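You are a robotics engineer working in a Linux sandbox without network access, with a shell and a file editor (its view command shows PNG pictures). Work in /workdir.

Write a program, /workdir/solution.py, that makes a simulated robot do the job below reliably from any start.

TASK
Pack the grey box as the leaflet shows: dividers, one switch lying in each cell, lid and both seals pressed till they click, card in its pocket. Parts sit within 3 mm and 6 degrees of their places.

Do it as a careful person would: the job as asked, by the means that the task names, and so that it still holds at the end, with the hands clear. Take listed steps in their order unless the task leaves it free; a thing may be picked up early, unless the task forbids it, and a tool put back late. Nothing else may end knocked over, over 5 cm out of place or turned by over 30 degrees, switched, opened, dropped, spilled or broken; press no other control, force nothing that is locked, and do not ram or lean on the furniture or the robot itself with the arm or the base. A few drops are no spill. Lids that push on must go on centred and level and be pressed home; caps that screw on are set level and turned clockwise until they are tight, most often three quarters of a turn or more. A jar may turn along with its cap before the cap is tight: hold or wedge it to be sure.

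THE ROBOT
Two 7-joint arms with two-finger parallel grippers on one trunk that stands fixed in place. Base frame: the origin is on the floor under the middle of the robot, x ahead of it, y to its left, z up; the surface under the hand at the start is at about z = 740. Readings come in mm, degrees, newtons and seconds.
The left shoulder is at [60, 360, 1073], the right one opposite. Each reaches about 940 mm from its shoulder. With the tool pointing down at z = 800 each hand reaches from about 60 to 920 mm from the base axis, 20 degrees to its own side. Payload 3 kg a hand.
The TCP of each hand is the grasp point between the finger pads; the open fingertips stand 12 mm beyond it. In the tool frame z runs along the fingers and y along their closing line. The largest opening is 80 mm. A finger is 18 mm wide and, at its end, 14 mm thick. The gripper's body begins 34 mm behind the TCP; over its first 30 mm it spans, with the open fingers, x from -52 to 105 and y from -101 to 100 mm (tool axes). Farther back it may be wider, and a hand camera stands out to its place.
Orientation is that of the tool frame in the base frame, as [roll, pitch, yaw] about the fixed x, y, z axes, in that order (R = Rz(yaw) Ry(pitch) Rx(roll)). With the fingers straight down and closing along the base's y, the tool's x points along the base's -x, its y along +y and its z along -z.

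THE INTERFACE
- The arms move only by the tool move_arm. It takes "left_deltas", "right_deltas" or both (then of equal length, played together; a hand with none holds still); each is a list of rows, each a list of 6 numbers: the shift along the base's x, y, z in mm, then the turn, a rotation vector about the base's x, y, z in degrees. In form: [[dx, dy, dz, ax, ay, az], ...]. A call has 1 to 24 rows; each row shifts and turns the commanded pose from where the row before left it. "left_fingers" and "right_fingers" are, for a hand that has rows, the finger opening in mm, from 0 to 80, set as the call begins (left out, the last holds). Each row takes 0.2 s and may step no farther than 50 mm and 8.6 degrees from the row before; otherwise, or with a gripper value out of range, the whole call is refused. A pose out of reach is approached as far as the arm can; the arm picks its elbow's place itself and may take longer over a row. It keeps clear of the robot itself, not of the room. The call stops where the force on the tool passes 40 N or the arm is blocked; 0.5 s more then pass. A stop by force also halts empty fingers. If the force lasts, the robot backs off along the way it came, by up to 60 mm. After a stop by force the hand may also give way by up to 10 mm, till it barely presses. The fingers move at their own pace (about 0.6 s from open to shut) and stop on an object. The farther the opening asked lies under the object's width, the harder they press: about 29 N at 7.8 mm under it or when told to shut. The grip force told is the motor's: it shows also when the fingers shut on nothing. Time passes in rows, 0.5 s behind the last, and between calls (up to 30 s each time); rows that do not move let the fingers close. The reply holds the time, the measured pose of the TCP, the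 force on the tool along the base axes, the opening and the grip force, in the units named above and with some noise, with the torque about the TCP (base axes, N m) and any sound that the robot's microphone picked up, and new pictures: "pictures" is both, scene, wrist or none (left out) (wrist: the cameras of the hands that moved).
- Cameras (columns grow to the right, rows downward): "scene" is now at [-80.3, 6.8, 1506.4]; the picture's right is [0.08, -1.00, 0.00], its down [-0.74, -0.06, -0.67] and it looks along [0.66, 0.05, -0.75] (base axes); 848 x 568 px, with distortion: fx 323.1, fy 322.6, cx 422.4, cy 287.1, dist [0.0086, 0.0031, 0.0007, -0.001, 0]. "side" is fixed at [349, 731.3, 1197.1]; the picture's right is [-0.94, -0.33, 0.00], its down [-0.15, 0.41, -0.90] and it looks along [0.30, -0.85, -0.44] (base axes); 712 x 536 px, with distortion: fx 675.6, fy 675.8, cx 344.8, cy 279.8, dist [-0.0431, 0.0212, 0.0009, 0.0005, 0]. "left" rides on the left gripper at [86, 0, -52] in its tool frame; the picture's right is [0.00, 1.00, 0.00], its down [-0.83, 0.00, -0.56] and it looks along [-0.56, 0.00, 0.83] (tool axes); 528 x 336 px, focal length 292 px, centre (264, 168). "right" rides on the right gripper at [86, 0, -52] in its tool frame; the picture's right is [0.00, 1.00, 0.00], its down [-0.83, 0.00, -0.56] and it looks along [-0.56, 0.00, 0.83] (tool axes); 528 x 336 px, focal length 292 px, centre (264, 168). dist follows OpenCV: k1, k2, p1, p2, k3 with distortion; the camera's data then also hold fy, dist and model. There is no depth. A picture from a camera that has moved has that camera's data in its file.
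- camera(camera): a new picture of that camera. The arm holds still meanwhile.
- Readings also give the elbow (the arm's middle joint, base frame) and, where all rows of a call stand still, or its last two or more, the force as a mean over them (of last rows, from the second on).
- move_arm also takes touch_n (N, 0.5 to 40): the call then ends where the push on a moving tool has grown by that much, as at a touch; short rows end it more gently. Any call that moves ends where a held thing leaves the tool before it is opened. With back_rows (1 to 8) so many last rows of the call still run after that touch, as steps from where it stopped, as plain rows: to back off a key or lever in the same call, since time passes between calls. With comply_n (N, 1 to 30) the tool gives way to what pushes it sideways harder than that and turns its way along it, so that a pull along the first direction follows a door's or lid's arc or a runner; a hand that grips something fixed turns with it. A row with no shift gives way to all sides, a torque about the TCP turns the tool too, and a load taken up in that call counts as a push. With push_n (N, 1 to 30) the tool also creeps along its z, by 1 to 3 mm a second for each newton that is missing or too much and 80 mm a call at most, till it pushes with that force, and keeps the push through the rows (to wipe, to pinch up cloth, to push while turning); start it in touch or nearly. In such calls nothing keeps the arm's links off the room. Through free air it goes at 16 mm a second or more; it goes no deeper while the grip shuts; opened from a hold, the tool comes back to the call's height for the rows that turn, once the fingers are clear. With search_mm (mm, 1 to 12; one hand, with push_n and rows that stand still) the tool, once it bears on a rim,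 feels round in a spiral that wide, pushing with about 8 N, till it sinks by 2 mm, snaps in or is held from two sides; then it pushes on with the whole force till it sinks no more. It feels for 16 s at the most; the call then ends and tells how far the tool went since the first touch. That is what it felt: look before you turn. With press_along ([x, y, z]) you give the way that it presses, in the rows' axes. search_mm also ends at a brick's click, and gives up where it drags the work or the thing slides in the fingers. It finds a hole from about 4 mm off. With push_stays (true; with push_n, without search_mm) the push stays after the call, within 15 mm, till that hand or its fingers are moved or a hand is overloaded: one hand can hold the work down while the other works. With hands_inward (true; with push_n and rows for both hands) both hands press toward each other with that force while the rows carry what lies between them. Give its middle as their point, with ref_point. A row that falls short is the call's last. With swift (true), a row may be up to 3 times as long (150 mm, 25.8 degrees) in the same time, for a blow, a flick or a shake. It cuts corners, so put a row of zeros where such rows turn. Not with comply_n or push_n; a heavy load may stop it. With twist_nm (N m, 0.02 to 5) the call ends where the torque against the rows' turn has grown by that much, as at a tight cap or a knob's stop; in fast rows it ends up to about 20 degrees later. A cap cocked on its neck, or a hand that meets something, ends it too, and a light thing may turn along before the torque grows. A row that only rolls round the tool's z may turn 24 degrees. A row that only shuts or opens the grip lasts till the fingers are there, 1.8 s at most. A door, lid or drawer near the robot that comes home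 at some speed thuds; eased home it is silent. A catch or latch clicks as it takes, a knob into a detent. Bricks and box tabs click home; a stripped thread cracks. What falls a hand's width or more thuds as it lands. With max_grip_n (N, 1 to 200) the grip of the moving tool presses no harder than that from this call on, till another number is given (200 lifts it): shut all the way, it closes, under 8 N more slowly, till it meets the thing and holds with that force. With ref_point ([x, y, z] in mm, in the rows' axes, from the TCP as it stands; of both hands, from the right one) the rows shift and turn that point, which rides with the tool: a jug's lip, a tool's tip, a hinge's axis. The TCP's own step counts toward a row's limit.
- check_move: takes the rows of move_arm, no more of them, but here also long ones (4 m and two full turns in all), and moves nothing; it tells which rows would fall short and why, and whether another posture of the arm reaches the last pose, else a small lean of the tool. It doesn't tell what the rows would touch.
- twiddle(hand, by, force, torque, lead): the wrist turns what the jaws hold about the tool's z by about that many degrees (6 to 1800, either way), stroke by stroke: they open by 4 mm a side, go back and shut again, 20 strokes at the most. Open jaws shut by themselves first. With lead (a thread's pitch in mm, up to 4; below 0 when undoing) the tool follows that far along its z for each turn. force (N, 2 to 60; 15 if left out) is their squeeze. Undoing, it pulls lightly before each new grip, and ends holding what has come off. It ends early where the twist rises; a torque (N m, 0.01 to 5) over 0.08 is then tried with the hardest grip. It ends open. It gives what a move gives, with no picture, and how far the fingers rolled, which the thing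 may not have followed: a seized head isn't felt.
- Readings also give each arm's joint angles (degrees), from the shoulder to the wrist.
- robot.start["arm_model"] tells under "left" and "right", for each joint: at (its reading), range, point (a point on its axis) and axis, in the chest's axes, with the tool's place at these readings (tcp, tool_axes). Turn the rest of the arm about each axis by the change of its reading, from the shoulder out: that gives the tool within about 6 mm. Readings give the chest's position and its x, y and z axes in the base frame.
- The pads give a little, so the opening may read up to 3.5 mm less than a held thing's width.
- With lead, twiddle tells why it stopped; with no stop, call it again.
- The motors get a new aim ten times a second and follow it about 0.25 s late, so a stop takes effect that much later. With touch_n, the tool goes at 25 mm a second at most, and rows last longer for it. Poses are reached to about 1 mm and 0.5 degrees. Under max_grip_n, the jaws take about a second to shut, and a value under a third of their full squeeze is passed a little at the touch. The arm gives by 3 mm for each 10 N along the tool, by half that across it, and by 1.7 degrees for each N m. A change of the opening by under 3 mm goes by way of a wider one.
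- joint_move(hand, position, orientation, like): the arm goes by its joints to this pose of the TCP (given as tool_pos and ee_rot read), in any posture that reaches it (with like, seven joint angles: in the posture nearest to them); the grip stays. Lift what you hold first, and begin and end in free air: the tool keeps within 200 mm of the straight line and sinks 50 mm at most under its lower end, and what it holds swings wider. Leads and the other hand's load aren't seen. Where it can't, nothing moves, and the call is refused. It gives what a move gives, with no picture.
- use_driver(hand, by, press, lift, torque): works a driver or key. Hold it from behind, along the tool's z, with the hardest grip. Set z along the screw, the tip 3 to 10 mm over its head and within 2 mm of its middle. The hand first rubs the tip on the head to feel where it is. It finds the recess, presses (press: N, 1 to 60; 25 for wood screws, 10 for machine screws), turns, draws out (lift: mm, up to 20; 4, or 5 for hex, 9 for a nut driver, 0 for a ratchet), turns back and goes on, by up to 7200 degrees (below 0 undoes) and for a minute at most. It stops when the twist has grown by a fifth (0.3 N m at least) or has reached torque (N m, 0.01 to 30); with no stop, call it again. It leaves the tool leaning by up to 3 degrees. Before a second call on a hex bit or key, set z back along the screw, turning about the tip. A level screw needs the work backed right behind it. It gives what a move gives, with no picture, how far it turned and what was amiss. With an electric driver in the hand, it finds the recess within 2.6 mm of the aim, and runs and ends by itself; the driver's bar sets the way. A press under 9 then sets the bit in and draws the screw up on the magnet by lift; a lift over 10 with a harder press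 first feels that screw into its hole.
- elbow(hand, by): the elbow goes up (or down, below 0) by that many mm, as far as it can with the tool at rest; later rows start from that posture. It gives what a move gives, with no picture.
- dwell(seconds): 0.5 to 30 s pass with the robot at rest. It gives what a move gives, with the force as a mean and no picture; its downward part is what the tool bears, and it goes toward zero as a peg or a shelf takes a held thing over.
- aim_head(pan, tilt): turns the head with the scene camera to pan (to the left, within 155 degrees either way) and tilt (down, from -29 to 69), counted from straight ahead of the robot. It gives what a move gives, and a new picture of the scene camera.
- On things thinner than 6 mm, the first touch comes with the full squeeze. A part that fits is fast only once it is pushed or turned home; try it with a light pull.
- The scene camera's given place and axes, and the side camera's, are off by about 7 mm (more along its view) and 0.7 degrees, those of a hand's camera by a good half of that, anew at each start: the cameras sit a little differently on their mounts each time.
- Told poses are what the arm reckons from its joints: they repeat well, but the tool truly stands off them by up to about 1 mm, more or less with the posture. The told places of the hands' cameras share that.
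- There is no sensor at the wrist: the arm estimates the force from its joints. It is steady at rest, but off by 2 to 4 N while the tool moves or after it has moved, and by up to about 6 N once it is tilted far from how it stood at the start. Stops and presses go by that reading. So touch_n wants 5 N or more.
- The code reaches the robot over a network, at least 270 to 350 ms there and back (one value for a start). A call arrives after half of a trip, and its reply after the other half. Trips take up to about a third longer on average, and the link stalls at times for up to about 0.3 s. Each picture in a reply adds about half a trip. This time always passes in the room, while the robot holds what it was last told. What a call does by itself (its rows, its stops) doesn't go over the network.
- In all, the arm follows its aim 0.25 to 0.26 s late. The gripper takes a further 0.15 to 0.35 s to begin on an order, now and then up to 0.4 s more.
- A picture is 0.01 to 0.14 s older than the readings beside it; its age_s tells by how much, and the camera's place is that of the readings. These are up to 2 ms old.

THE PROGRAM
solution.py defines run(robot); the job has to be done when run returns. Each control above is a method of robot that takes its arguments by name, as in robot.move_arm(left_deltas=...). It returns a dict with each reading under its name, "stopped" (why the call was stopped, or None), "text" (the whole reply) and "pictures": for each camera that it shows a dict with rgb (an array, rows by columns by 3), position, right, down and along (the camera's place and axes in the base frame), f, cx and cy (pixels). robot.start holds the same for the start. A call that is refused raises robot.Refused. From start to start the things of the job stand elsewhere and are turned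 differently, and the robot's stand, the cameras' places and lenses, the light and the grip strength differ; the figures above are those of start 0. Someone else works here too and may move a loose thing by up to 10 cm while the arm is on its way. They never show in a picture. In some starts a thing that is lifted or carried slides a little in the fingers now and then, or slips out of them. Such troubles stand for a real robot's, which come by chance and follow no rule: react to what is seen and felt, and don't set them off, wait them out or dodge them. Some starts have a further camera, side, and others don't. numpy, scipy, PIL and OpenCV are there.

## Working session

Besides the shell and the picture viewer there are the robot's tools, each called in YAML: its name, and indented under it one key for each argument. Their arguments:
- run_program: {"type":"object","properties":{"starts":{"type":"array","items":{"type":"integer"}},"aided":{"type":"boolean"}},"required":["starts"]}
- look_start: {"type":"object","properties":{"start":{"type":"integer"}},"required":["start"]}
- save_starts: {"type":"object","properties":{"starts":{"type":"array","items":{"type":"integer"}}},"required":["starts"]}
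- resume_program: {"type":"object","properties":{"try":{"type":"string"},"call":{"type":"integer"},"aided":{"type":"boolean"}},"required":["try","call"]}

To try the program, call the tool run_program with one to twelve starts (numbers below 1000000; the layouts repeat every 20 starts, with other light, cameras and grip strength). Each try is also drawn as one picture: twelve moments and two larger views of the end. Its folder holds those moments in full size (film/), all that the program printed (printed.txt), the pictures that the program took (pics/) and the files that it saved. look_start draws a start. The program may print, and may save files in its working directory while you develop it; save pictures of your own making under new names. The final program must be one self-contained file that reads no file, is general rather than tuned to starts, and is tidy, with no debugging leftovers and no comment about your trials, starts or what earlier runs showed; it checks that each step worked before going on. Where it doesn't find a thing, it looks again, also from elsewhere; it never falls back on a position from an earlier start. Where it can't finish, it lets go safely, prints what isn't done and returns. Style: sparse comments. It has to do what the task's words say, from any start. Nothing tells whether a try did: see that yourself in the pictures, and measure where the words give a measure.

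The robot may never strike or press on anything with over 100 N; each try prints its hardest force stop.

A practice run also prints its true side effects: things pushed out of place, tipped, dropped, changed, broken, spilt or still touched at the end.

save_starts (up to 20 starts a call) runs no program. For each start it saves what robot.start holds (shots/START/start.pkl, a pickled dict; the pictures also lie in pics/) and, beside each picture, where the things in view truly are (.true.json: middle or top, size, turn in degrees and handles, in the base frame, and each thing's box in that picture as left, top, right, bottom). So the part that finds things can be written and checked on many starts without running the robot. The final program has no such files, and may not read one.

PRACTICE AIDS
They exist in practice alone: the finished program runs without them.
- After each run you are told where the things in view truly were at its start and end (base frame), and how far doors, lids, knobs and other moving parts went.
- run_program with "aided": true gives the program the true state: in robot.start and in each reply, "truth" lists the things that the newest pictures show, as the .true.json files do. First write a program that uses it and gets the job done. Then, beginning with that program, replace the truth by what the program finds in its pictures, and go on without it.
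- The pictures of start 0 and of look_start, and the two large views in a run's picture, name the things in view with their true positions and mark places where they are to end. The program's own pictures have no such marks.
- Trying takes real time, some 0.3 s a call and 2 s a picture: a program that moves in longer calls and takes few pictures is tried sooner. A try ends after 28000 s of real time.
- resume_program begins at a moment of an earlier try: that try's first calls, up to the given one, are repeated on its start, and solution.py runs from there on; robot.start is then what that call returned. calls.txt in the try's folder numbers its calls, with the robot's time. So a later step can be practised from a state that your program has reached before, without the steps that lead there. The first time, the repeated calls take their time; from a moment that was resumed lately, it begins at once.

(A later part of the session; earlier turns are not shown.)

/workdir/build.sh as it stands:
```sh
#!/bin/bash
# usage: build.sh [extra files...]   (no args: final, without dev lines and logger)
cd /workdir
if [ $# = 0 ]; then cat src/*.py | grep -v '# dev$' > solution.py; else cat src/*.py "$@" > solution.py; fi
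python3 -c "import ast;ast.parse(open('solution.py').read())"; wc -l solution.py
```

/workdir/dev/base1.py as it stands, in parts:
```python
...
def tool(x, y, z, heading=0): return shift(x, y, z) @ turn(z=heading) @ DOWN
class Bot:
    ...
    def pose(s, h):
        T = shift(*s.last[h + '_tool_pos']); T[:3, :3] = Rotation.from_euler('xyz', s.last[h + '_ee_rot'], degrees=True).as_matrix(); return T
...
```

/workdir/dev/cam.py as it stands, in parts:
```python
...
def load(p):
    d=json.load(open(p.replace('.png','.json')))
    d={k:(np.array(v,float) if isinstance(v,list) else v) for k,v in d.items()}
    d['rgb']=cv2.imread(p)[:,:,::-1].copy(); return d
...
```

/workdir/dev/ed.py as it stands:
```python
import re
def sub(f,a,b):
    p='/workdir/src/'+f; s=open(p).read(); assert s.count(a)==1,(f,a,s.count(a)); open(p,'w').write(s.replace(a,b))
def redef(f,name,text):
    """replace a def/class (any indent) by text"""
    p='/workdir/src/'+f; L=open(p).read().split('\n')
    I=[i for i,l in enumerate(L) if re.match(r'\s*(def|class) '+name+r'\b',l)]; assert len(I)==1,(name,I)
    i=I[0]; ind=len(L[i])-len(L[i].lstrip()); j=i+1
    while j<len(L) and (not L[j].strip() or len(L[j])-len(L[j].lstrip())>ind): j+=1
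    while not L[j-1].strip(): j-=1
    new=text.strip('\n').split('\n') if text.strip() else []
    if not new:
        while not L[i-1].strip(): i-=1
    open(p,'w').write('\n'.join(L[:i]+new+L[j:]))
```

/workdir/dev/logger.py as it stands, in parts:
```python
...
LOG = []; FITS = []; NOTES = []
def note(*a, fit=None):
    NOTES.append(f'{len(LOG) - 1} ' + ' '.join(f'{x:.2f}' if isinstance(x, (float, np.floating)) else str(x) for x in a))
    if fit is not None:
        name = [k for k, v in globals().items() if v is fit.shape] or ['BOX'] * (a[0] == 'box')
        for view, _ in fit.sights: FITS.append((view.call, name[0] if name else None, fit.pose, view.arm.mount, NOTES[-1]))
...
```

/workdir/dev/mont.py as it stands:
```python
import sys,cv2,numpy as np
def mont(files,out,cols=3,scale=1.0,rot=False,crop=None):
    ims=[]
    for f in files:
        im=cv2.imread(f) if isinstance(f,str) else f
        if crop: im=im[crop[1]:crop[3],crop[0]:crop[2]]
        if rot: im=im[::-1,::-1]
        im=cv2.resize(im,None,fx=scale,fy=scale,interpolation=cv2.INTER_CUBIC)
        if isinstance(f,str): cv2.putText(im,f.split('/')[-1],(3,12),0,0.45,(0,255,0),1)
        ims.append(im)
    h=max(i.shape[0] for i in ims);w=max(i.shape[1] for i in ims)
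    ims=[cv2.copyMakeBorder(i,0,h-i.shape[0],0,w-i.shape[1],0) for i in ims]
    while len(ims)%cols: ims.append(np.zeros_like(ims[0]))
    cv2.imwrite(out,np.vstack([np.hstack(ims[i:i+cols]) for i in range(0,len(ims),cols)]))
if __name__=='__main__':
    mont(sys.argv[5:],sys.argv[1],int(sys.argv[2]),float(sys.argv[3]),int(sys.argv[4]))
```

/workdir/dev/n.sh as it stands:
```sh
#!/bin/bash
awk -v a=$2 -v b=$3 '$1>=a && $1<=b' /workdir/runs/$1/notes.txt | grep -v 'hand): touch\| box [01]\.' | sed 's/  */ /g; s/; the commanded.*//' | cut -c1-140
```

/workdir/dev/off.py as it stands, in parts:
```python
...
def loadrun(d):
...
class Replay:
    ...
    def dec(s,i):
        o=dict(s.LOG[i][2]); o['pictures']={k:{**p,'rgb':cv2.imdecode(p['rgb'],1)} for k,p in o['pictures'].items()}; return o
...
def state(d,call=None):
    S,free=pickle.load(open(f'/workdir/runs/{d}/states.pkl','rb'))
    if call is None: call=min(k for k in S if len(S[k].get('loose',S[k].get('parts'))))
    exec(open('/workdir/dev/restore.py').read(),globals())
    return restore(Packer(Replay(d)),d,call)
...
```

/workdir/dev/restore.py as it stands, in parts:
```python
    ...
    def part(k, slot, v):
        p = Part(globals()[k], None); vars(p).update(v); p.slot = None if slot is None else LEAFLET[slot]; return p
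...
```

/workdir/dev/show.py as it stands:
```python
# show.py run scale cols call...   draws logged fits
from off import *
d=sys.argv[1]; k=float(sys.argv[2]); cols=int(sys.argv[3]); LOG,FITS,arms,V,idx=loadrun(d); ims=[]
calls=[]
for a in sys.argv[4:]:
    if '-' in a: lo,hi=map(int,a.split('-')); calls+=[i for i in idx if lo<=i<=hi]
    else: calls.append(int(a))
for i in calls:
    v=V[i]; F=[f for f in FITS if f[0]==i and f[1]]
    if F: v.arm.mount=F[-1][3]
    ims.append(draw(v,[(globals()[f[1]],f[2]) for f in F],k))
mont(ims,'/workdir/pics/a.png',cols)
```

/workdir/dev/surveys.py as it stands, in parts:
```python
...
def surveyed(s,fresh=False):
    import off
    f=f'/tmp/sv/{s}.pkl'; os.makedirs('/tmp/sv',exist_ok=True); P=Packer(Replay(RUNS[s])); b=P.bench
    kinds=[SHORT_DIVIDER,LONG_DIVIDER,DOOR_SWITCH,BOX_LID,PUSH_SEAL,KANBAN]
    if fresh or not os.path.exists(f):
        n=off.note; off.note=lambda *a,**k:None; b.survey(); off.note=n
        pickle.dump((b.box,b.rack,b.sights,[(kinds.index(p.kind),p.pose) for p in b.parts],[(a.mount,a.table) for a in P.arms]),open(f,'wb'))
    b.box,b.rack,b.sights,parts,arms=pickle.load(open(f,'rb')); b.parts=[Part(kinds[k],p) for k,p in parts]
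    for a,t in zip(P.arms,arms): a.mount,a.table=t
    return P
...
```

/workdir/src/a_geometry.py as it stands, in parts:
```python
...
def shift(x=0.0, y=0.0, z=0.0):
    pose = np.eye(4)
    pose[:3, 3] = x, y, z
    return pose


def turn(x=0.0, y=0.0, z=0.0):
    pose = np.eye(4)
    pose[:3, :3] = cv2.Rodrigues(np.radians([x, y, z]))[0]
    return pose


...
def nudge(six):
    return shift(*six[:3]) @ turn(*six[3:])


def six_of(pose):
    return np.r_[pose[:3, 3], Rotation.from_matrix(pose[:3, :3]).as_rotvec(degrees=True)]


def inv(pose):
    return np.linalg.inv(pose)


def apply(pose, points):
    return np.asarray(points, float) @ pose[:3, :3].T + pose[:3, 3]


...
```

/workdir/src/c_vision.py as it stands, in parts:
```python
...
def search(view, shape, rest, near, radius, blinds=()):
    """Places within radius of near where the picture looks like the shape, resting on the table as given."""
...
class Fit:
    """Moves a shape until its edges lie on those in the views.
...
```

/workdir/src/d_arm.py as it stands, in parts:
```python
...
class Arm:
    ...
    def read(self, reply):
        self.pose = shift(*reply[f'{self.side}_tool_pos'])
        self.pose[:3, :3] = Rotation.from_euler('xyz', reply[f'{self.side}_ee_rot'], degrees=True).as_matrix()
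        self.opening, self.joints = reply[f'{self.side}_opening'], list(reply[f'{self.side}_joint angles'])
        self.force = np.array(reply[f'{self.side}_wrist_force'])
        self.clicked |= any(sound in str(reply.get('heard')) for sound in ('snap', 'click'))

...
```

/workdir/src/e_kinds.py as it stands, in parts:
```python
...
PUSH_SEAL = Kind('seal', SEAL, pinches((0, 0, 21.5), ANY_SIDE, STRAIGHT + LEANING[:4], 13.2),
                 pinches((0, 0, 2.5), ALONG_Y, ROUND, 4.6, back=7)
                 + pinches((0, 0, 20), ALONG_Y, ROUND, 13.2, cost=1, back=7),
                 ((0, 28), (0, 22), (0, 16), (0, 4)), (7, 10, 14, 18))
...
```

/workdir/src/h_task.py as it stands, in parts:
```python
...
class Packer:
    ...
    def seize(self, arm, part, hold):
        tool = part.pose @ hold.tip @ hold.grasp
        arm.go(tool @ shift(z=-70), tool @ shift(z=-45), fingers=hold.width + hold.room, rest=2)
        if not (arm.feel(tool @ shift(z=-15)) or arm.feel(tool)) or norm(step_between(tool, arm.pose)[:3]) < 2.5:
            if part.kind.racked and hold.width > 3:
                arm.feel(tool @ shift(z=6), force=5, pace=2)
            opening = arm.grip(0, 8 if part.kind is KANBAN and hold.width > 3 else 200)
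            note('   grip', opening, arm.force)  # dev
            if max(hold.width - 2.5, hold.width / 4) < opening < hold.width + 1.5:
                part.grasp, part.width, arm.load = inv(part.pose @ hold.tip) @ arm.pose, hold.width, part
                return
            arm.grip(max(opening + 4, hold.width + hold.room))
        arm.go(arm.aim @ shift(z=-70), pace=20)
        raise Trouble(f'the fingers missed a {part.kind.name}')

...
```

```bash
cd /workdir/dev && cat > fresh.py <<'E'
from surveys import *
for s in map(int,sys.argv[1:]):
    try:
        P=surveyed(s,True); print(s,len(P.bench.parts),end='; ',flush=True)
    except BaseException as e: print(s,'ERR',repr(e),end='; ')
E
export OMP_NUM_THREADS=1 OPENBLAS_NUM_THREADS=1; (python3 fresh.py 0 1 2 3 4 5 6 7 8 9 > /tmp/f1 & python3 fresh.py 10 11 12 13 14 15 16 17 18 19 > /tmp/f2; wait); cat /tmp/f1 /tmp/f2; cd ..; dev/n.sh 031_start17 60 130
```

```text
0 ERR KeyError('right'); 1 ERR KeyError('right'); 2 ERR KeyError('right'); 3 ERR KeyError('right'); 4 ERR KeyError('right'); 5 ERR KeyError('right'); 6 ERR KeyError('right'); 7 ERR KeyError('right'); 8 ERR KeyError('right'); 9 ERR KeyError('right'); 10 ERR KeyError('right'); 11 ERR KeyError('right'); 12 ERR KeyError('right'); 13 ERR KeyError('right'); 14 ERR KeyError('right'); 15 ERR KeyError('right'); 16 ERR KeyError('right'); 17 ERR KeyError('right'); 18 ERR KeyError('right'); 19 ERR KeyError('right'); 60 track long divider 0.98 389 [ 1.21 0.04 -0.35 -0.11 0.27 0.01]
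64 grip 2.30 [ 1. 0.2 -1. ]
66 MOVE pack 1.22 right [0. 0. 4. 0. 0. 0.]
67 held long divider 0.99 193 [ 0.01 -0.22 0.01 -0.16 -0.28 -0.26] 2.30
74 feel True [ 0.05 1.39 26.03 -0.54 0.04 -0.08] [ 0.6 1. -0.9]
74 gap 23.03
76 held long divider 0.78 200 [-0.52 -0.15 -0.2 -0.28 2.21 -0.12] 2.30
83 feel True [-0.08 0.68 26.29 -0.34 0.02 0.1 ] [ 1.9 2. -0.8]
83 gap 23.29
85 held long divider 0.75 202 [-0.54 -0.03 -0.17 -0.08 1.62 -0.01] 2.30
92 feel True [ 0.23 0.7 26.61 -0.46 0. -0.11] [ 0.4 1.2 -0.2]
92 gap 23.61
94 held long divider 0.71 205 [-0.17 0.04 -0.16 -0.11 1.36 -0.08] 2.30
101 feel True [ 1.03 0.97 26.56 -0.42 -0.09 -0.17] [1.3 2.1 1.1]
101 gap 23.56
103 held long divider 0.70 208 [-0.11 -0.03 -0.16 -0.02 1.43 0. ] 2.30
110 feel True [ 0.72 0.83 26.84 -0.45 -0.26 -0.4 ] [1.3 1.5 1.7]
110 gap 23.84
112 held long divider 0.65 206 [-0.06 -0.03 -0.15 -0.02 1.15 0.01] 2.30
119 feel True [-0.06 0.64 26.62 -0.4 0.06 0.2 ] [ 1. 2.8 -0.1]
119 gap 23.62
120 TROUBLE a long divider does not go in
121 MOVE set down 6.14 right [ 500. -245. 740. -0. -0. -179.98]
122 held long divider 0.62 207 [-0.17 0.02 -0.11 0.29 0.66 -0.02] 2.30
124 feel True [0.11 0.31 4.08 0.17 0.06 0.23] [ 2.7 0.1 -2.9]
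125 press 12 [ 485.5 -244.8 773.1] [-1.7 2.3 5.2] False
130 locate [(0.94, 0.78, 1404), (0.38, 0.38, 430), (0.31, 0.3, 463), (0.25, 0.23, 484)]
130 located long divider 0.94 [ 522.81 -245.09 771.62 0.04 -179.79 -1.08]
130 PLAN long divider hand over 35.16 right [ 522.81 -245.09 -1.08] [513.7 -7.91 -24.73] hold 3 180.00 15.00
```

```bash
cd /workdir/dev && cat >> off.py <<'E'
class Loose(Replay):
    """only pictures are replayed in order"""
    def __getattr__(s,name):
        def call(**kw):
            if name=='check_move': return {}
            if kw.get('pictures'):
                s.i+=1
                while not s.LOG[s.i][2]['pictures']: s.i+=1
            return {**s.dec(s.i),'stopped':None}
        return call
E
sed -i 's/Packer(Replay(RUNS\[s\]))/Packer(Loose(RUNS[s]))/' surveys.py
export OMP_NUM_THREADS=1 OPENBLAS_NUM_THREADS=1; (python3 fresh.py 0 1 2 3 4 5 6 7 8 9 > /tmp/f1 & python3 fresh.py 10 11 12 13 14 15 16 17 18 19 > /tmp/f2; wait); cat /tmp/f1 /tmp/f2; python3 show.py 031_start17 1 3 67 76 112
```

```text
0 13; 1 13; 2 13; 3 13; 4 13; 5 13; 6 13; 7 13; 8 13; 9 13; 10 13; 11 13; 12 13; 13 13; 14 13; 15 13; 16 13; 17 13; 18 13; 19 13; 
```

View /workdir/pics/a.png

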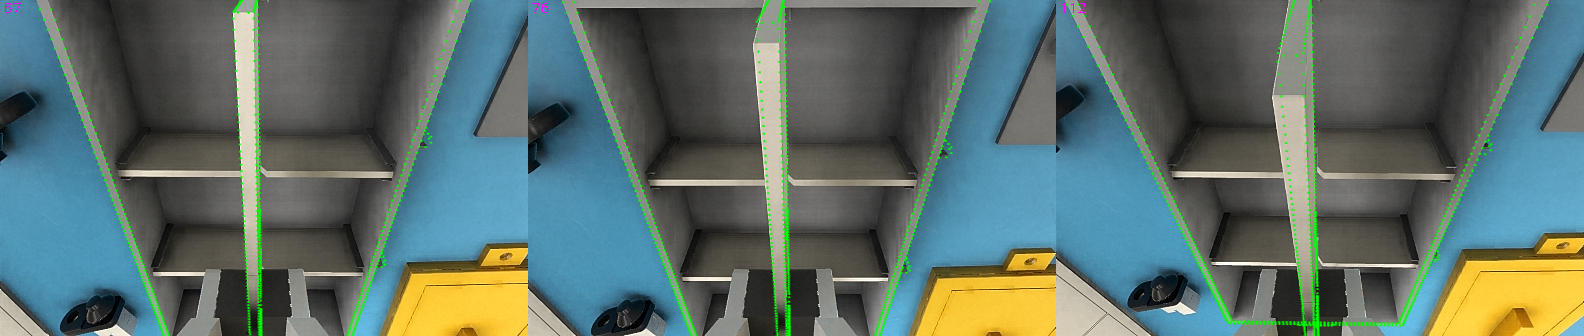

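```bash
cd /workdir/dev && cat restore.py && cat > held.py <<'E'
from off import *
import off,re
def fits(view,part,spread,pitches):
    def fitted(pitch, spread):
        pads = view.tool @ shift(z=6)
        return Fit([view], part.shape, pads @ turn(y=pitch) @ shift(z=-6) @ inv(part.grasp), spread, frame=pads)
    f=fitted(0,(1, 0.5, 0.3, 0.3, 1, 0.3)); w=max((fitted(p,spread) for p in pitches),key=lambda f:f.evidence)
    pads=view.tool@shift(z=6)
    return f,w,six_of(inv(pads)@w.pose@inv(f.pose)@pads)
for d in sys.argv[2:]:
    LOG,FITS,arms,V,idx=loadrun(d)
    for l in open(f'/workdir/runs/{d}/notes.txt'):
        if re.search('held ('+sys.argv[1]+')',l):
            c=int(l.split()[0]); P=state(d,c-1); v=V[c]; a=[x for x in P.arms if x.side==v.arm.side][0]; v.arm.mount=a.mount
            f,w,x=fits(v,a.load,(0.7,0.5,1,0.3,5,0.3),(0,10,-10,20,-20))
            print(d,c,a.load.kind.name,round(f.support,2),f.count,round(w.support,2),w.count,x.round(1),flush=True)
E
python3 held.py 'long|short|card' 031_start17 031_start13 031_start9
```

```text
def restore(P, d, call):
    S, free = pickle.load(open(f'/workdir/runs/{d}/states.pkl', 'rb')); s = S[call]; b = P.bench; b.box = s['box']; b.rack = s.get('rack')
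    b.sights = cv2.imdecode(free, 0) if free.shape != (620, 500) else cv2.resize(np.uint8(free), (1000, 1240), interpolation=cv2.INTER_NEAREST)
    for a, t in zip(P.arms, s['arms']): a.mount, a.table, a.aim = t
    def part(k, slot, v):
        p = Part(globals()[k], None); vars(p).update(v); p.slot = None if slot is None else LEAFLET[slot]; return p
    if 'parts' not in s:
        s['parts'] = [(k, None, v) for k, v in s['loose']] + [(k, [i for i, l in enumerate(LEAFLET) if norm(l.places[0][:3, 3] - v['place'][:3, 3]) < 1][0], v) for k, v in s['packed']]
        if s['shell'] == 'CLOSED_BOX': s['parts'].append(('BOX_LID', 9, dict(place=LEAFLET[9].places[0], pose=b.box @ LEAFLET[9].places[0])))
    b.parts = [part(*x) for x in s['parts']]
    for a, i in zip(P.arms, s['loads']): a.load = None if i is None else b.parts[i]
    if any(a.load for a in P.arms) and 'part' in s: P.part, P.slot = b.parts[s['part']], LEAFLET[s['slot']]
    b.survey = lambda: None
    return P
def _run(robot): experiment(restore(Packer(robot), *RESUME))
031_start17 25 short divider 0.9 117 0.94 116 [-0.4  0.  -0.7  0.  -1.4 -0.1]
031_start17 46 short divider 0.9 118 0.94 116 [-0.5  0.  -1.   0.  -1.9 -0.1]
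031_start17 67 long divider 0.99 193 0.98 194 [-0.  -0.   0.1 -0.  -0.  -0. ]
031_start17 76 long divider 0.78 200 0.98 201 [ 0.6  0.1 -0.1  0.3  6.   0.1]
031_start17 85 long divider 0.75 202 0.94 206 [ 0.5  0.2 -0.1  0.3  6.2  0. ]
031_start17 94 long divider 0.71 205 0.94 209 [ 0.7  0.1 -0.3  0.4  6.3  0.1]
031_start17 103 long divider 0.7 208 0.93 210 [ 0.7  0.1 -0.   0.4  6.6  0.1]
031_start17 112 long divider 0.65 206 0.9 211 [ 0.8  0.2 -0.2  0.5  6.5  0. ]
031_start17 122 long divider 0.62 207 0.95 213 [ 1.6  0.2 -0.1  0.4  7.4  0. ]
031_start17 139 long divider 0.72 81 0.89 168 [ 0.4  0.  -0.   0.1 19.2  0.2]
031_start17 156 long divider 0.73 80 0.9 168 [ 0.5 -0.  -0.1  0.  18.9  0.2]
031_start17 179 long divider 0.96 185 0.97 188 [-0.   0.  -1.1  0.  -0.4 -0. ]
031_start13 24 short divider 0.88 118 0.92 116 [-0.9  0.1 -0.4  0.3  6.3  0.1]
031_start13 45 short divider 0.94 116 0.95 114 [-0.1  0.  -0.5  0.  -1.3 -0. ]
031_start13 66 long divider 0.9 193 0.97 195 [ 0.7  0.1 -0.4  0.5  4.6  0.2]
031_start13 513 card 0.63 156 0.79 244 [-0.1 -1.9  0.1 -0.1 18.1 -0.2]
031_start13 519 card 0.72 154 0.77 158 [  0.9   0.    0.3   0.2 -14.1   0. ]
031_start13 525 card 0.69 154 0.76 156 [ -0.1   0.   -0.1   0.  -10.8  -0. ]
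031_start13 531 card 0.62 156 0.65 156 [ -0.    0.    0.    0.3 -13.7  -0.1]
031_start13 537 card 0.71 156 0.69 238 [-0.2  0.3  0.   0.5 10.9 -0.1]
031_start13 543 card 0.7 154 0.76 157 [  0.1   0.    0.1   0.2 -16.2  -0. ]
031_start13 550 card 0.52 229 0.52 232 [ 0.   0.  -0.  -0.   2.2  0. ]
031_start13 570 card 0.7 273 0.77 277 [-0.9  0.5 -0.3  0.  25.8  0. ]
031_start13 580 card 0.79 230 0.78 245 [-0.   0.2  0.3  0.2 18.4  0.1]
031_start13 599 card 0.94 230 0.96 239 [ 0.1  0.1  0.   0.  10.   0.1]
031_start9 25 short divider 0.91 82 0.94 84 [ 0.3  0.  -1.5 -0.  -7.6 -0. ]
031_start9 46 short divider 0.91 82 0.93 84 [ 0.8  0.  -1.3 -0.  -7.  -0. ]
031_start9 67 long divider 1.0 92 1.0 92 [ 0.  -0.  -0.2  0.  -0.2  0. ]
```

```bash
cd /workdir/dev && cat show.py && python3 show.py 031_start13 1 3 24 45 513 519 537 599; python3 tr.py 031_start13 511 520 card | head; cat tr.py
```

```text
# show.py run scale cols call...   draws logged fits
from off import *
d=sys.argv[1]; k=float(sys.argv[2]); cols=int(sys.argv[3]); LOG,FITS,arms,V,idx=loadrun(d); ims=[]
calls=[]
for a in sys.argv[4:]:
    if '-' in a: lo,hi=map(int,a.split('-')); calls+=[i for i in idx if lo<=i<=hi]
    else: calls.append(int(a))
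for i in calls:
    v=V[i]; F=[f for f in FITS if f[0]==i and f[1]]
    if F: v.arm.mount=F[-1][3]
    ims.append(draw(v,[(globals()[f[1]],f[2]) for f in F],k))
mont(ims,'/workdir/pics/a.png',cols)
511 1096.5 [498.9, -48.5, 814.8] F 0.9 o 0.7  [499, -48, 788] t0 [763.0, 813.0]
513 1100.0 [636.0, 51.8, 841.7] F 1.6 o 0.7  [636, 52, 815] t1 [790.0, 840.0]
514 1101.3 [636.1, 52.8, 841.5] F 2.4 o 0.7  [636, 54, 815] t0 [789.0, 840.0]
515 1102.7 [636.3, 52.8, 831.5] F 2.4 o 0.7  [636, 54, 805] t0 [780.0, 830.0]
516 1104.1 [636.4, 54.1, 822.2] F 2.5 o 0.7  [636, 55, 795] t0 [770.0, 820.0]
517 1105.5 [636.2, 54.5, 817.8] F 2.6 o 0.7  [636, 55, 791] t0 [766.0, 816.0]
518 1107.7 [635.4, 53.2, 841.2] F 2.3 o 0.7  [636, 54, 814] t0 [789.0, 839.0]
519 1109.4 [635.4, 52.2, 841.6] F 2.9 o 0.7  [635, 53, 815] t0 [790.0, 840.0]
520 1110.6 [635.1, 50.9, 841.4] F 3.1 o 0.7  [635, 52, 814] t1 [789.0, 840.0]
# tr.py run from to name : per-call truth of things
import sys,pickle,numpy as np
L=pickle.load(open(f'/workdir/runs/{sys.argv[1]}/log.pkl','rb'))[0]
for i in range(int(sys.argv[2]),min(len(L),int(sys.argv[3])+1)):
    n,k,o=L[i]; s=[x for x in('left','right') if x+'_deltas' in k]
    if n!='move_arm': continue
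    s=s[0]; print(i,o['time_s'],o[s+'_tool_pos'],'F',o[s+'_wrist_force'][2],'o',o[s+'_opening'],o.get('heard',''),*[f"{[int(c) for c in t['centre']]} t{t['tilt']} {t['foot_top_z']}" for t in o.get('truth',[]) if sys.argv[4] in t['name'] and np.hypot(*(np.array(t['centre'][:2])-o[s+'_tool_pos'][:2]))<60])Traceback (most recent call last):
  File "/workdir/dev/show.py", line 11, in <module>
    ims.append(draw(v,[(globals()[f[1]],f[2]) for f in F],k))
                        ~~~~~~~~~^^^^^^
KeyError: 'CLOSED_BOX'
```

```bash
cd /workdir/dev && sed -i 's/globals()\[f\[1\]\]/globals().get(f[1],BOX)/' show.py && python3 show.py 031_start13 1 3 24 45 513 519 537 599
```

```text
(no output)
```

View /workdir/pics/a.png

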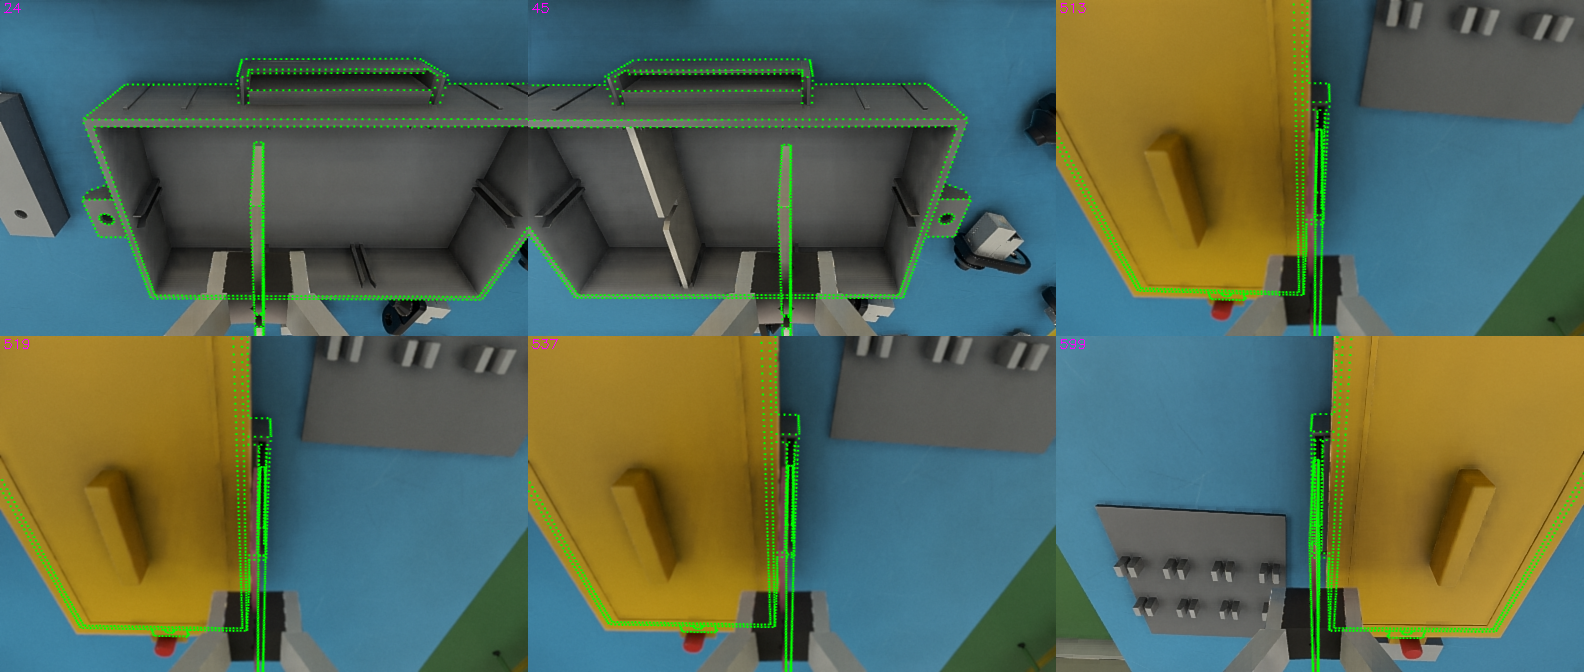

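```bash
cd /workdir/dev && python3 - <<'E'
from ed import *
sub('h_task.py',"""                part.grasp, part.width, arm.load = inv(part.pose @ hold.tip) @ arm.pose, hold.width, part
""","""                along_pads = six_of(inv(tool) @ arm.pose) * (1, 0, 1, 0, 1, 0)
                part.grasp, part.width, arm.load = hold.grasp @ nudge(along_pads), hold.width, part
""")
s=open('held.py').read()
s=s.replace("f,w,x=fits(v,a.load,(0.7,0.5,1,0.3,5,0.3),(0,10,-10,20,-20))","y=apply(inv(a.load.grasp),(a.load.grasp[0,3],0,a.load.grasp[2,3]))[1]; a.load.grasp=a.load.grasp@shift(y=y); print(round(y,1),end=' '); f,w,x=fits(v,a.load,(2,0.5,3,0.3,8,0.3),(0,15,-15,30,-30))")
open('held.py','w').write(s)
E
python3 held.py 'long|short|card' 031_start17 031_start13 031_start9 031_start10 031_start11 031_start12
```

```text
0.2 031_start17 25 short divider 0.9 117 0.79 159 [ 1.3 -0.   5.9  0.2 30.6  0.3]
-0.4 031_start17 46 short divider 0.9 118 0.85 140 [-0.3 -0.2  5.  -0.2 32.1  0.5]
0.2 031_start17 67 long divider 0.98 194 0.98 192 [-0.  -0.   0.2 -0.   0.1  0. ]
-0.1 031_start17 76 long divider 0.77 200 0.99 201 [-0.1  0.2 -1.3  0.3  4.9 -0. ]
-0.3 031_start17 85 long divider 0.75 203 0.94 205 [1.1 0.1 0.1 0.4 6.4 0.1]
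-0.3 031_start17 94 long divider 0.72 205 0.96 208 [ 0.7  0.2 -0.7  0.4  6.   0.1]
-0.3 031_start17 103 long divider 0.7 206 0.93 209 [ 1.3  0.1 -0.2  0.4  6.8  0.1]
-0.3 031_start17 112 long divider 0.66 206 0.9 212 [ 1.1  0.1 -0.1  0.5  6.6  0.1]
-0.3 031_start17 122 long divider 0.62 208 0.96 215 [2.1 0.1 0.1 0.4 7.9 0.1]
0.2 031_start17 139 long divider 0.72 81 0.62 392 [ 0.5  0.2 -0.5  0.7 35.4  0.1]
-0.1 031_start17 156 long divider 0.73 80 0.61 317 [-0.5  0.  -3.   0.2 29.   0.3]
-0.5 031_start17 179 long divider 0.96 185 0.98 188 [-0.1  0.1 -2.4  0.1 -1.1 -0. ]
-0.4 031_start13 24 short divider 0.88 118 0.94 115 [ 0.7  0.1 -3.3  0.1 -3.1 -0.1]
0.1 031_start13 45 short divider 0.9 116 0.94 115 [ 0.6 -0.1 -1.7  0.2 -4.   0.2]
-0.3 031_start13 66 long divider 0.89 192 0.97 192 [ 0.5  0.1 -2.2  0.5  3.2  0.2]
1.3 031_start13 513 card 0.79 232 0.83 248 [-0.1  0.2  2.2  0.1 21.1  0.4]
2.2 031_start13 519 card 0.8 232 0.81 239 [-0.2  0.1  0.4  0.   9.9  0.2]
1.9 031_start13 525 card 0.79 228 0.86 246 [ 0.8  0.2  2.2  0.1 20.2  0. ]
1.8 031_start13 531 card 0.8 231 0.87 245 [ 1.6  0.1  1.  -0.1 11.9  0.2]
2.3 031_start13 537 card 0.81 229 0.81 229 [ 1.1  0.1 -2.2  0.1 -0.3  0. ]
1.9 031_start13 543 card 0.8 231 0.8 237 [ 0.7  0.1 -0.3  0.   4.   0.1]
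1.8 031_start13 550 card 0.9 231 0.9 231 [ 1.7  0.  -1.3  0.  -3.2  0. ]
0.0 031_start13 570 card 0.7 273 0.83 270 [-2.7  0.1 -2.7 -0.   7.5  0. ]
0.6 031_start13 580 card 0.79 230 0.79 243 [-0.1  0.2  0.8  0.1 15.3  0.1]
0.3 031_start13 599 card 0.94 230 0.95 253 [ 1.2  0.1  2.5  0.2 23.   0.3]
-0.3 031_start9 25 short divider 0.91 82 0.93 86 [  1.6   0.   -3.2  -0.  -10.3  -0. ]
-0.3 031_start9 46 short divider 0.94 80 0.94 82 [ 0.6  0.  -1.3 -0.  -0.9 -0. ]
0.1 031_start9 67 long divider 1.0 92 1.0 92 [ 0.  -0.  -0.7 -0.  -0.6  0. ]
0.4 031_start10 25 short divider 0.89 80 0.9 84 [ 1.8 -0.  -2.9  0.  -7.2  0. ]
0.2 031_start10 46 short divider 0.85 82 0.88 86 [ 0.9 -0.  -2.9 -0.  -5.2  0. ]
-0.5 031_start10 67 long divider 0.99 96 0.98 98 [-2.4 -0.  -1.  -0.  -0.6  0. ]
0.5 031_start11 24 short divider 0.98 116 0.98 117 [ 1.4  0.  -1.7  0.1 -7.6  0. ]
0.3 031_start11 46 short divider 0.93 82 0.99 82 [ 0.1  0.  -2.8  0.1 -3.4 -0.1]
0.7 031_start11 68 long divider 0.98 152 1.0 152 [-0.  -0.  -1.  -0.1 -0.4  0. ]
0.7 031_start12 25 short divider 0.96 82 1.0 82 [ 0.  -0.  -1.8 -0.  -2.3  0. ]
-0.1 031_start12 46 short divider 0.98 82 0.98 84 [ 1.  -0.  -1.6  0.  -2.4  0. ]
-0.2 031_start12 67 long divider 1.0 92 1.0 94 [ 0.  -0.  -0.9 -0.  -0.7  0. ]
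```

```bash
cd /workdir/dev && python3 - <<'E'
from ed import *
redef('h_task.py','measure','''
    def measure(self, view, part):
        """Finds how a part sits in the fingers, between which it may have slid or swung."""
        def fitted(pitch, spread):
            pads = view.tool @ shift(z=6)
            return Fit([view], part.shape, pads @ turn(y=pitch) @ shift(z=-6) @ inv(part.grasp), spread, frame=pads)

        fit = fitted(0, (1, 0.5, 0.3, 0.3, 1, 0.3))
        note('held', part.kind.name, fit.support, fit.count, fit.x, view.opening, fit=fit)  # dev
        swung = [fitted(pitch, (0.5 if part.kind is PUSH_SEAL else 2, 0.5, 3, 0.3, 8, 0.3)) for pitch in (0, 15, -15, 30, -30)]
        fit = max([fit] + [f for f in swung if f.support > fit.support + 0.15], key=lambda f: f.evidence)
        if fit in swung: note('  SWUNG', fit.support, fit.count, six_of(inv(view.tool) @ fit.pose @ part.grasp), fit=fit)  # dev
        part.pose, part.grasp = fit.pose, inv(fit.pose) @ view.tool
''')
E
cd ..
./build.sh dev/logger.py
```

```text
1618 solution.py
```

run_program:
  starts: [0,15,16,18]
  aided: true

```text
start 0: the program ran to its end; ended at 837 s after 397 calls; force stops 0; side effects: none; picture: runs/033_start0/film.png
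truly, at the start (base frame, mm): grey returnable box middle [678.0, -49.0, 760.0], turned -82.0 degrees; short divider middle [519.0, -148.0, 759.0], turned -90.0 degrees; short divider middle [485.0, -148.0, 759.0], turned -90.0 degrees; long divider middle [553.0, -148.0, 759.0], turned -90.0 degrees; finished switch middle [596.0, 233.0, 751.0], turned 8.0 degrees; finished switch middle [613.0, 116.0, 751.0], turned -4.0 degrees; finished switch middle [688.0, 195.0, 751.0], turned 8.0 degrees; finished switch middle [763.0, 133.0, 751.0], turned -108.0 degrees; finished switch middle [775.0, 236.0, 751.0], turned -161.0 degrees; finished switch middle [690.0, 257.0, 751.0], turned 89.0 degrees; pink kanban card middle [450.0, -148.0, 768.0], turned -90.0 degrees; yellow box lid middle [490.0, 132.0, 753.0], turned -90.0 degrees; red push seal middle [521.0, -42.0, 752.0], turned -18.0 degrees; red push seal middle [762.0, -198.0, 752.0], turned 172.0 degrees; second cover tip middle [690.0, -464.0, 758.0], slid to 0.0 (shut 0.0, open 4.0); small yellow bin middle [538.0, 328.0, 761.0], turned 3.0 degrees
truly, at the end (base frame, mm): grey returnable box middle [682.0, -43.0, 760.0], turned -81.0 degrees; short divider middle [693.0, -74.0, 760.0], turned -171.0 degrees; short divider middle [683.0, -11.0, 760.0], turned -171.0 degrees; long divider middle [688.0, -43.0, 760.0], turned -81.0 degrees; finished switch middle [706.0, 25.0, 755.0], turned -80.0 degrees; finished switch middle [727.0, -101.0, 755.0], turned -80.0 degrees; finished switch middle [716.0, -39.0, 755.0], turned -81.0 degrees; finished switch middle [661.0, -48.0, 755.0], turned -79.0 degrees; finished switch middle [649.0, 17.0, 755.0], turned -80.0 degrees; finished switch middle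 [671.0, -110.0, 755.0], turned -82.0 degrees; pink kanban card middle [623.0, -54.0, 769.0], turned -81.0 degrees; yellow box lid middle [688.0, -42.0, 786.0], turned -81.0 degrees; red push seal middle [670.0, 66.0, 778.0], turned -38.0 degrees; red push seal middle [706.0, -151.0, 778.0], turned -178.0 degrees; green sign middle [456.0, 560.0, 766.0], turned -90.0 degrees; short blue post middle [532.0, 472.0, 775.0], turned -90.0 degrees
truly, parts that move: second cover tip slides from 0 (shut) to 4 (open) mm: 0 at the start, 0 to 0 on the way, 0 at the end; first cover tip slides from 0 (shut) to 4 (open) mm: 0 at the start, 0 to 0 on the way, 0 at the end

cpu 40 s, calls 398

start 15: the program ran to its end; ended at 1145 s after 565 calls; force stops 0; side effects: none; picture: runs/033_start15/film.png
truly, at the start (base frame, mm): grey returnable box middle [609.0, -39.0, 760.0], turned -88.0 degrees; short divider middle [469.0, -148.0, 759.0], turned -90.0 degrees; short divider middle [435.0, -148.0, 759.0], turned -90.0 degrees; long divider middle [503.0, -148.0, 759.0], turned -90.0 degrees; finished switch middle [595.0, 221.0, 751.0], turned 19.0 degrees; finished switch middle [887.0, 222.0, 751.0], turned -24.0 degrees; finished switch middle [634.0, 128.0, 751.0], turned -20.0 degrees; finished switch middle [722.0, -3.0, 751.0], turned 69.0 degrees; finished switch middle [761.0, 249.0, 751.0], turned 74.0 degrees; finished switch middle [716.0, 134.0, 751.0], turned 19.0 degrees; pink kanban card middle [400.0, -148.0, 768.0], turned -90.0 degrees; yellow box lid middle [451.0, 100.0, 753.0], turned -87.0 degrees; red push seal middle [746.0, -78.0, 752.0], turned -49.0 degrees; red push seal middle [649.0, -260.0, 752.0], turned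 -176.0 degrees; white glide track middle [638.0, 323.0, 759.0], turned -90.0 degrees; second cover tip middle [640.0, -464.0, 758.0], slid to 0.0 (shut 0.0, open 4.0)
truly, at the end (base frame, mm): grey returnable box middle [610.0, -34.0, 760.0], turned -90.0 degrees; short divider middle [616.0, -66.0, 760.0], turned 180.0 degrees; short divider middle [616.0, -2.0, 760.0], turned 180.0 degrees; long divider middle [616.0, -34.0, 760.0], turned -90.0 degrees; finished switch middle [644.0, -34.0, 755.0], turned -90.0 degrees; finished switch middle [589.0, -98.0, 755.0], turned -90.0 degrees; finished switch middle [644.0, -98.0, 755.0], turned -90.0 degrees; finished switch middle [588.0, -34.0, 755.0], turned -90.0 degrees; finished switch middle [588.0, 30.0, 755.0], turned -90.0 degrees; finished switch middle [643.0, 30.0, 755.0], turned -90.0 degrees; pink kanban card middle [551.0, -35.0, 769.0], turned -90.0 degrees; yellow box lid middle [616.0, -34.0, 786.0], turned -90.0 degrees; red push seal middle [616.0, -144.0, 778.0], turned -18.0 degrees; red push seal middle [616.0, 76.0, 778.0], turned -144.0 degrees; short blue post middle [482.0, 472.0, 775.0], turned -90.0 degrees; short blue post middle [482.0, 648.0, 775.0], turned -90.0 degrees
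truly, parts that move: second cover tip slides from 0 (shut) to 4 (open) mm: 0 at the start, 0 to 0 on the way, 0 at the end; first cover tip slides from 0 (shut) to 4 (open) mm: 0 at the start, 0 to 0 on the way, 0 at the end
225 a long divider is not where it was
cpu 63 s, calls 566

start 16: the program ran to its end; ended at 995 s after 479 calls; force stops 0; side effects: none; picture: runs/033_start16/film.png
truly, at the start (base frame, mm): grey returnable box middle [664.0, -96.0, 760.0], turned -90.0 degrees; short divider middle [519.0, -198.0, 759.0], turned -90.0 degrees; short divider middle [485.0, -198.0, 759.0], turned -90.0 degrees; long divider middle [553.0, -198.0, 759.0], turned -90.0 degrees; finished switch middle [838.0, 236.0, 751.0], turned 6.0 degrees; finished switch middle [785.0, -27.0, 751.0], turned 59.0 degrees; finished switch middle [662.0, 189.0, 751.0], turned -81.0 degrees; finished switch middle [678.0, 90.0, 751.0], turned -24.0 degrees; finished switch middle [744.0, 163.0, 751.0], turned 89.0 degrees; finished switch middle [758.0, 80.0, 751.0], turned -16.0 degrees; pink kanban card middle [450.0, -198.0, 768.0], turned -90.0 degrees; yellow box lid middle [514.0, 53.0, 753.0], turned -91.0 degrees; red push seal middle [798.0, -129.0, 752.0], turned -67.0 degrees; red push seal middle [577.0, -94.0, 752.0], turned 120.0 degrees; long cream post middle [532.0, 360.0, 787.0], turned -90.0 degrees; small yellow bin middle [538.0, 278.0, 761.0], turned 3.0 degrees
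truly, at the end (base frame, mm): grey returnable box middle [666.0, -95.0, 760.0], turned -89.0 degrees; short divider middle [672.0, -63.0, 760.0], turned -180.0 degrees; short divider middle [673.0, -127.0, 760.0], turned -179.0 degrees; long divider middle [672.0, -95.0, 760.0], turned -89.0 degrees; finished switch middle [645.0, -161.0, 755.0], turned -91.0 degrees; finished switch middle [701.0, -160.0, 755.0], turned -89.0 degrees; finished switch middle [700.0, -31.0, 755.0], turned -89.0 degrees; finished switch middle [643.0, -32.0, 755.0], turned -87.0 degrees; finished switch middle [644.0, -96.0, 755.0], turned -89.0 degrees; finished switch middle [700.0, -95.0, 755.0], turned -89.0 degrees; pink kanban card middle [607.0, -96.0, 769.0], turned -89.0 degrees; yellow box lid middle [672.0, -95.0, 786.0], turned -89.0 degrees; red push seal middle [671.0, 15.0, 778.0], turned -36.0 degrees; red push seal middle [673.0, -205.0, 778.0], turned 120.0 degrees; short blue post middle [532.0, 598.0, 775.0], turned -90.0 degrees; green sign middle [456.0, 510.0, 766.0], turned -90.0 degrees
truly, parts that move: first cover tip slides from 0 (shut) to 4 (open) mm: 0 at the start, 0 to 0 on the way, 0 at the end
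371 the fingers missed a switch
cpu 56 s, calls 480

start 18: the program ran to its end; ended at 1153 s after 490 calls; force stops 0; side effects: none; picture: runs/033_start18/film.png
truly, at the start (base frame, mm): grey returnable box middle [514.0, -146.0, 760.0], turned -90.0 degrees; short divider middle [369.0, -248.0, 759.0], turned -90.0 degrees; short divider middle [335.0, -248.0, 759.0], turned -90.0 degrees; long divider middle [403.0, -248.0, 759.0], turned -90.0 degrees; finished switch middle [490.0, 100.0, 751.0], turned -133.0 degrees; finished switch middle [603.0, -330.0, 751.0], turned -179.0 degrees; finished switch middle [606.0, 96.0, 751.0], turned 57.0 degrees; finished switch middle [514.0, 30.0, 751.0], turned -2.0 degrees; finished switch middle [716.0, 118.0, 751.0], turned 80.0 degrees; finished switch middle [631.0, -101.0, 751.0], turned -110.0 degrees; pink kanban card middle [300.0, -248.0, 768.0], turned -90.0 degrees; yellow box lid middle [356.0, 26.0, 753.0], turned -95.0 degrees; red push seal middle [381.0, -131.0, 752.0], turned -175.0 degrees; red push seal middle [480.0, -376.0, 752.0], turned 9.0 degrees; white glide track middle [538.0, 223.0, 759.0], turned -90.0 degrees; small yellow bin middle [388.0, 228.0, 761.0], turned 3.0 degrees
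truly, at the end (base frame, mm): grey returnable box middle [516.0, -147.0, 760.0], turned -89.0 degrees; short divider middle [522.0, -180.0, 760.0], turned -179.0 degrees; short divider middle [521.0, -116.0, 760.0], turned 1.0 degrees; long divider middle [521.0, -147.0, 760.0], turned -89.0 degrees; finished switch middle [551.0, -83.0, 755.0], turned -89.0 degrees; finished switch middle [550.0, -212.0, 755.0], turned -88.0 degrees; finished switch middle [493.0, -149.0, 755.0], turned -90.0 degrees; finished switch middle [551.0, -147.0, 755.0], turned -89.0 degrees; finished switch middle [494.0, -213.0, 755.0], turned -90.0 degrees; finished switch middle [492.0, -83.0, 755.0], turned -90.0 degrees; pink kanban card middle [454.0, -148.0, 769.0], turned -89.0 degrees; yellow box lid middle [521.0, -147.0, 786.0], turned -89.0 degrees; red push seal middle [520.0, -37.0, 778.0], turned -144.0 degrees; red push seal middle [522.0, -257.0, 778.0], turned 10.0 degrees; second cover tip middle [540.0, -564.0, 758.0], slid to 0.0 (shut 0.0, open 4.0); short blue post middle [382.0, 548.0, 775.0], turned -90.0 degrees
truly, parts that move: second cover tip slides from 0 (shut) to 4 (open) mm: 0 at the start, 0 to 0 on the way, 0 at the end; fourth cover tip slides from 0 (shut) to 4 (open) mm: 0 at the start, 0 to 0 on the way, 0 at the end
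Stopped: a card is out of reach. Not done: the card.
236 the fingers missed a switch; 261 the fingers missed a switch; 423 a card does not go in; 456 a part slipped out of the fingers; 459 a card is out of reach; 462 a card is out of reach; 465 a card is out of reach; 468 a card is out of reach; 471 a card is out of reach; 474 a card is out of reach; 477 a card is out of reach; 480 a card is out of reach; 483 a card is out of reach; 486 a card is out of reach
cpu 71 s, calls 491
```

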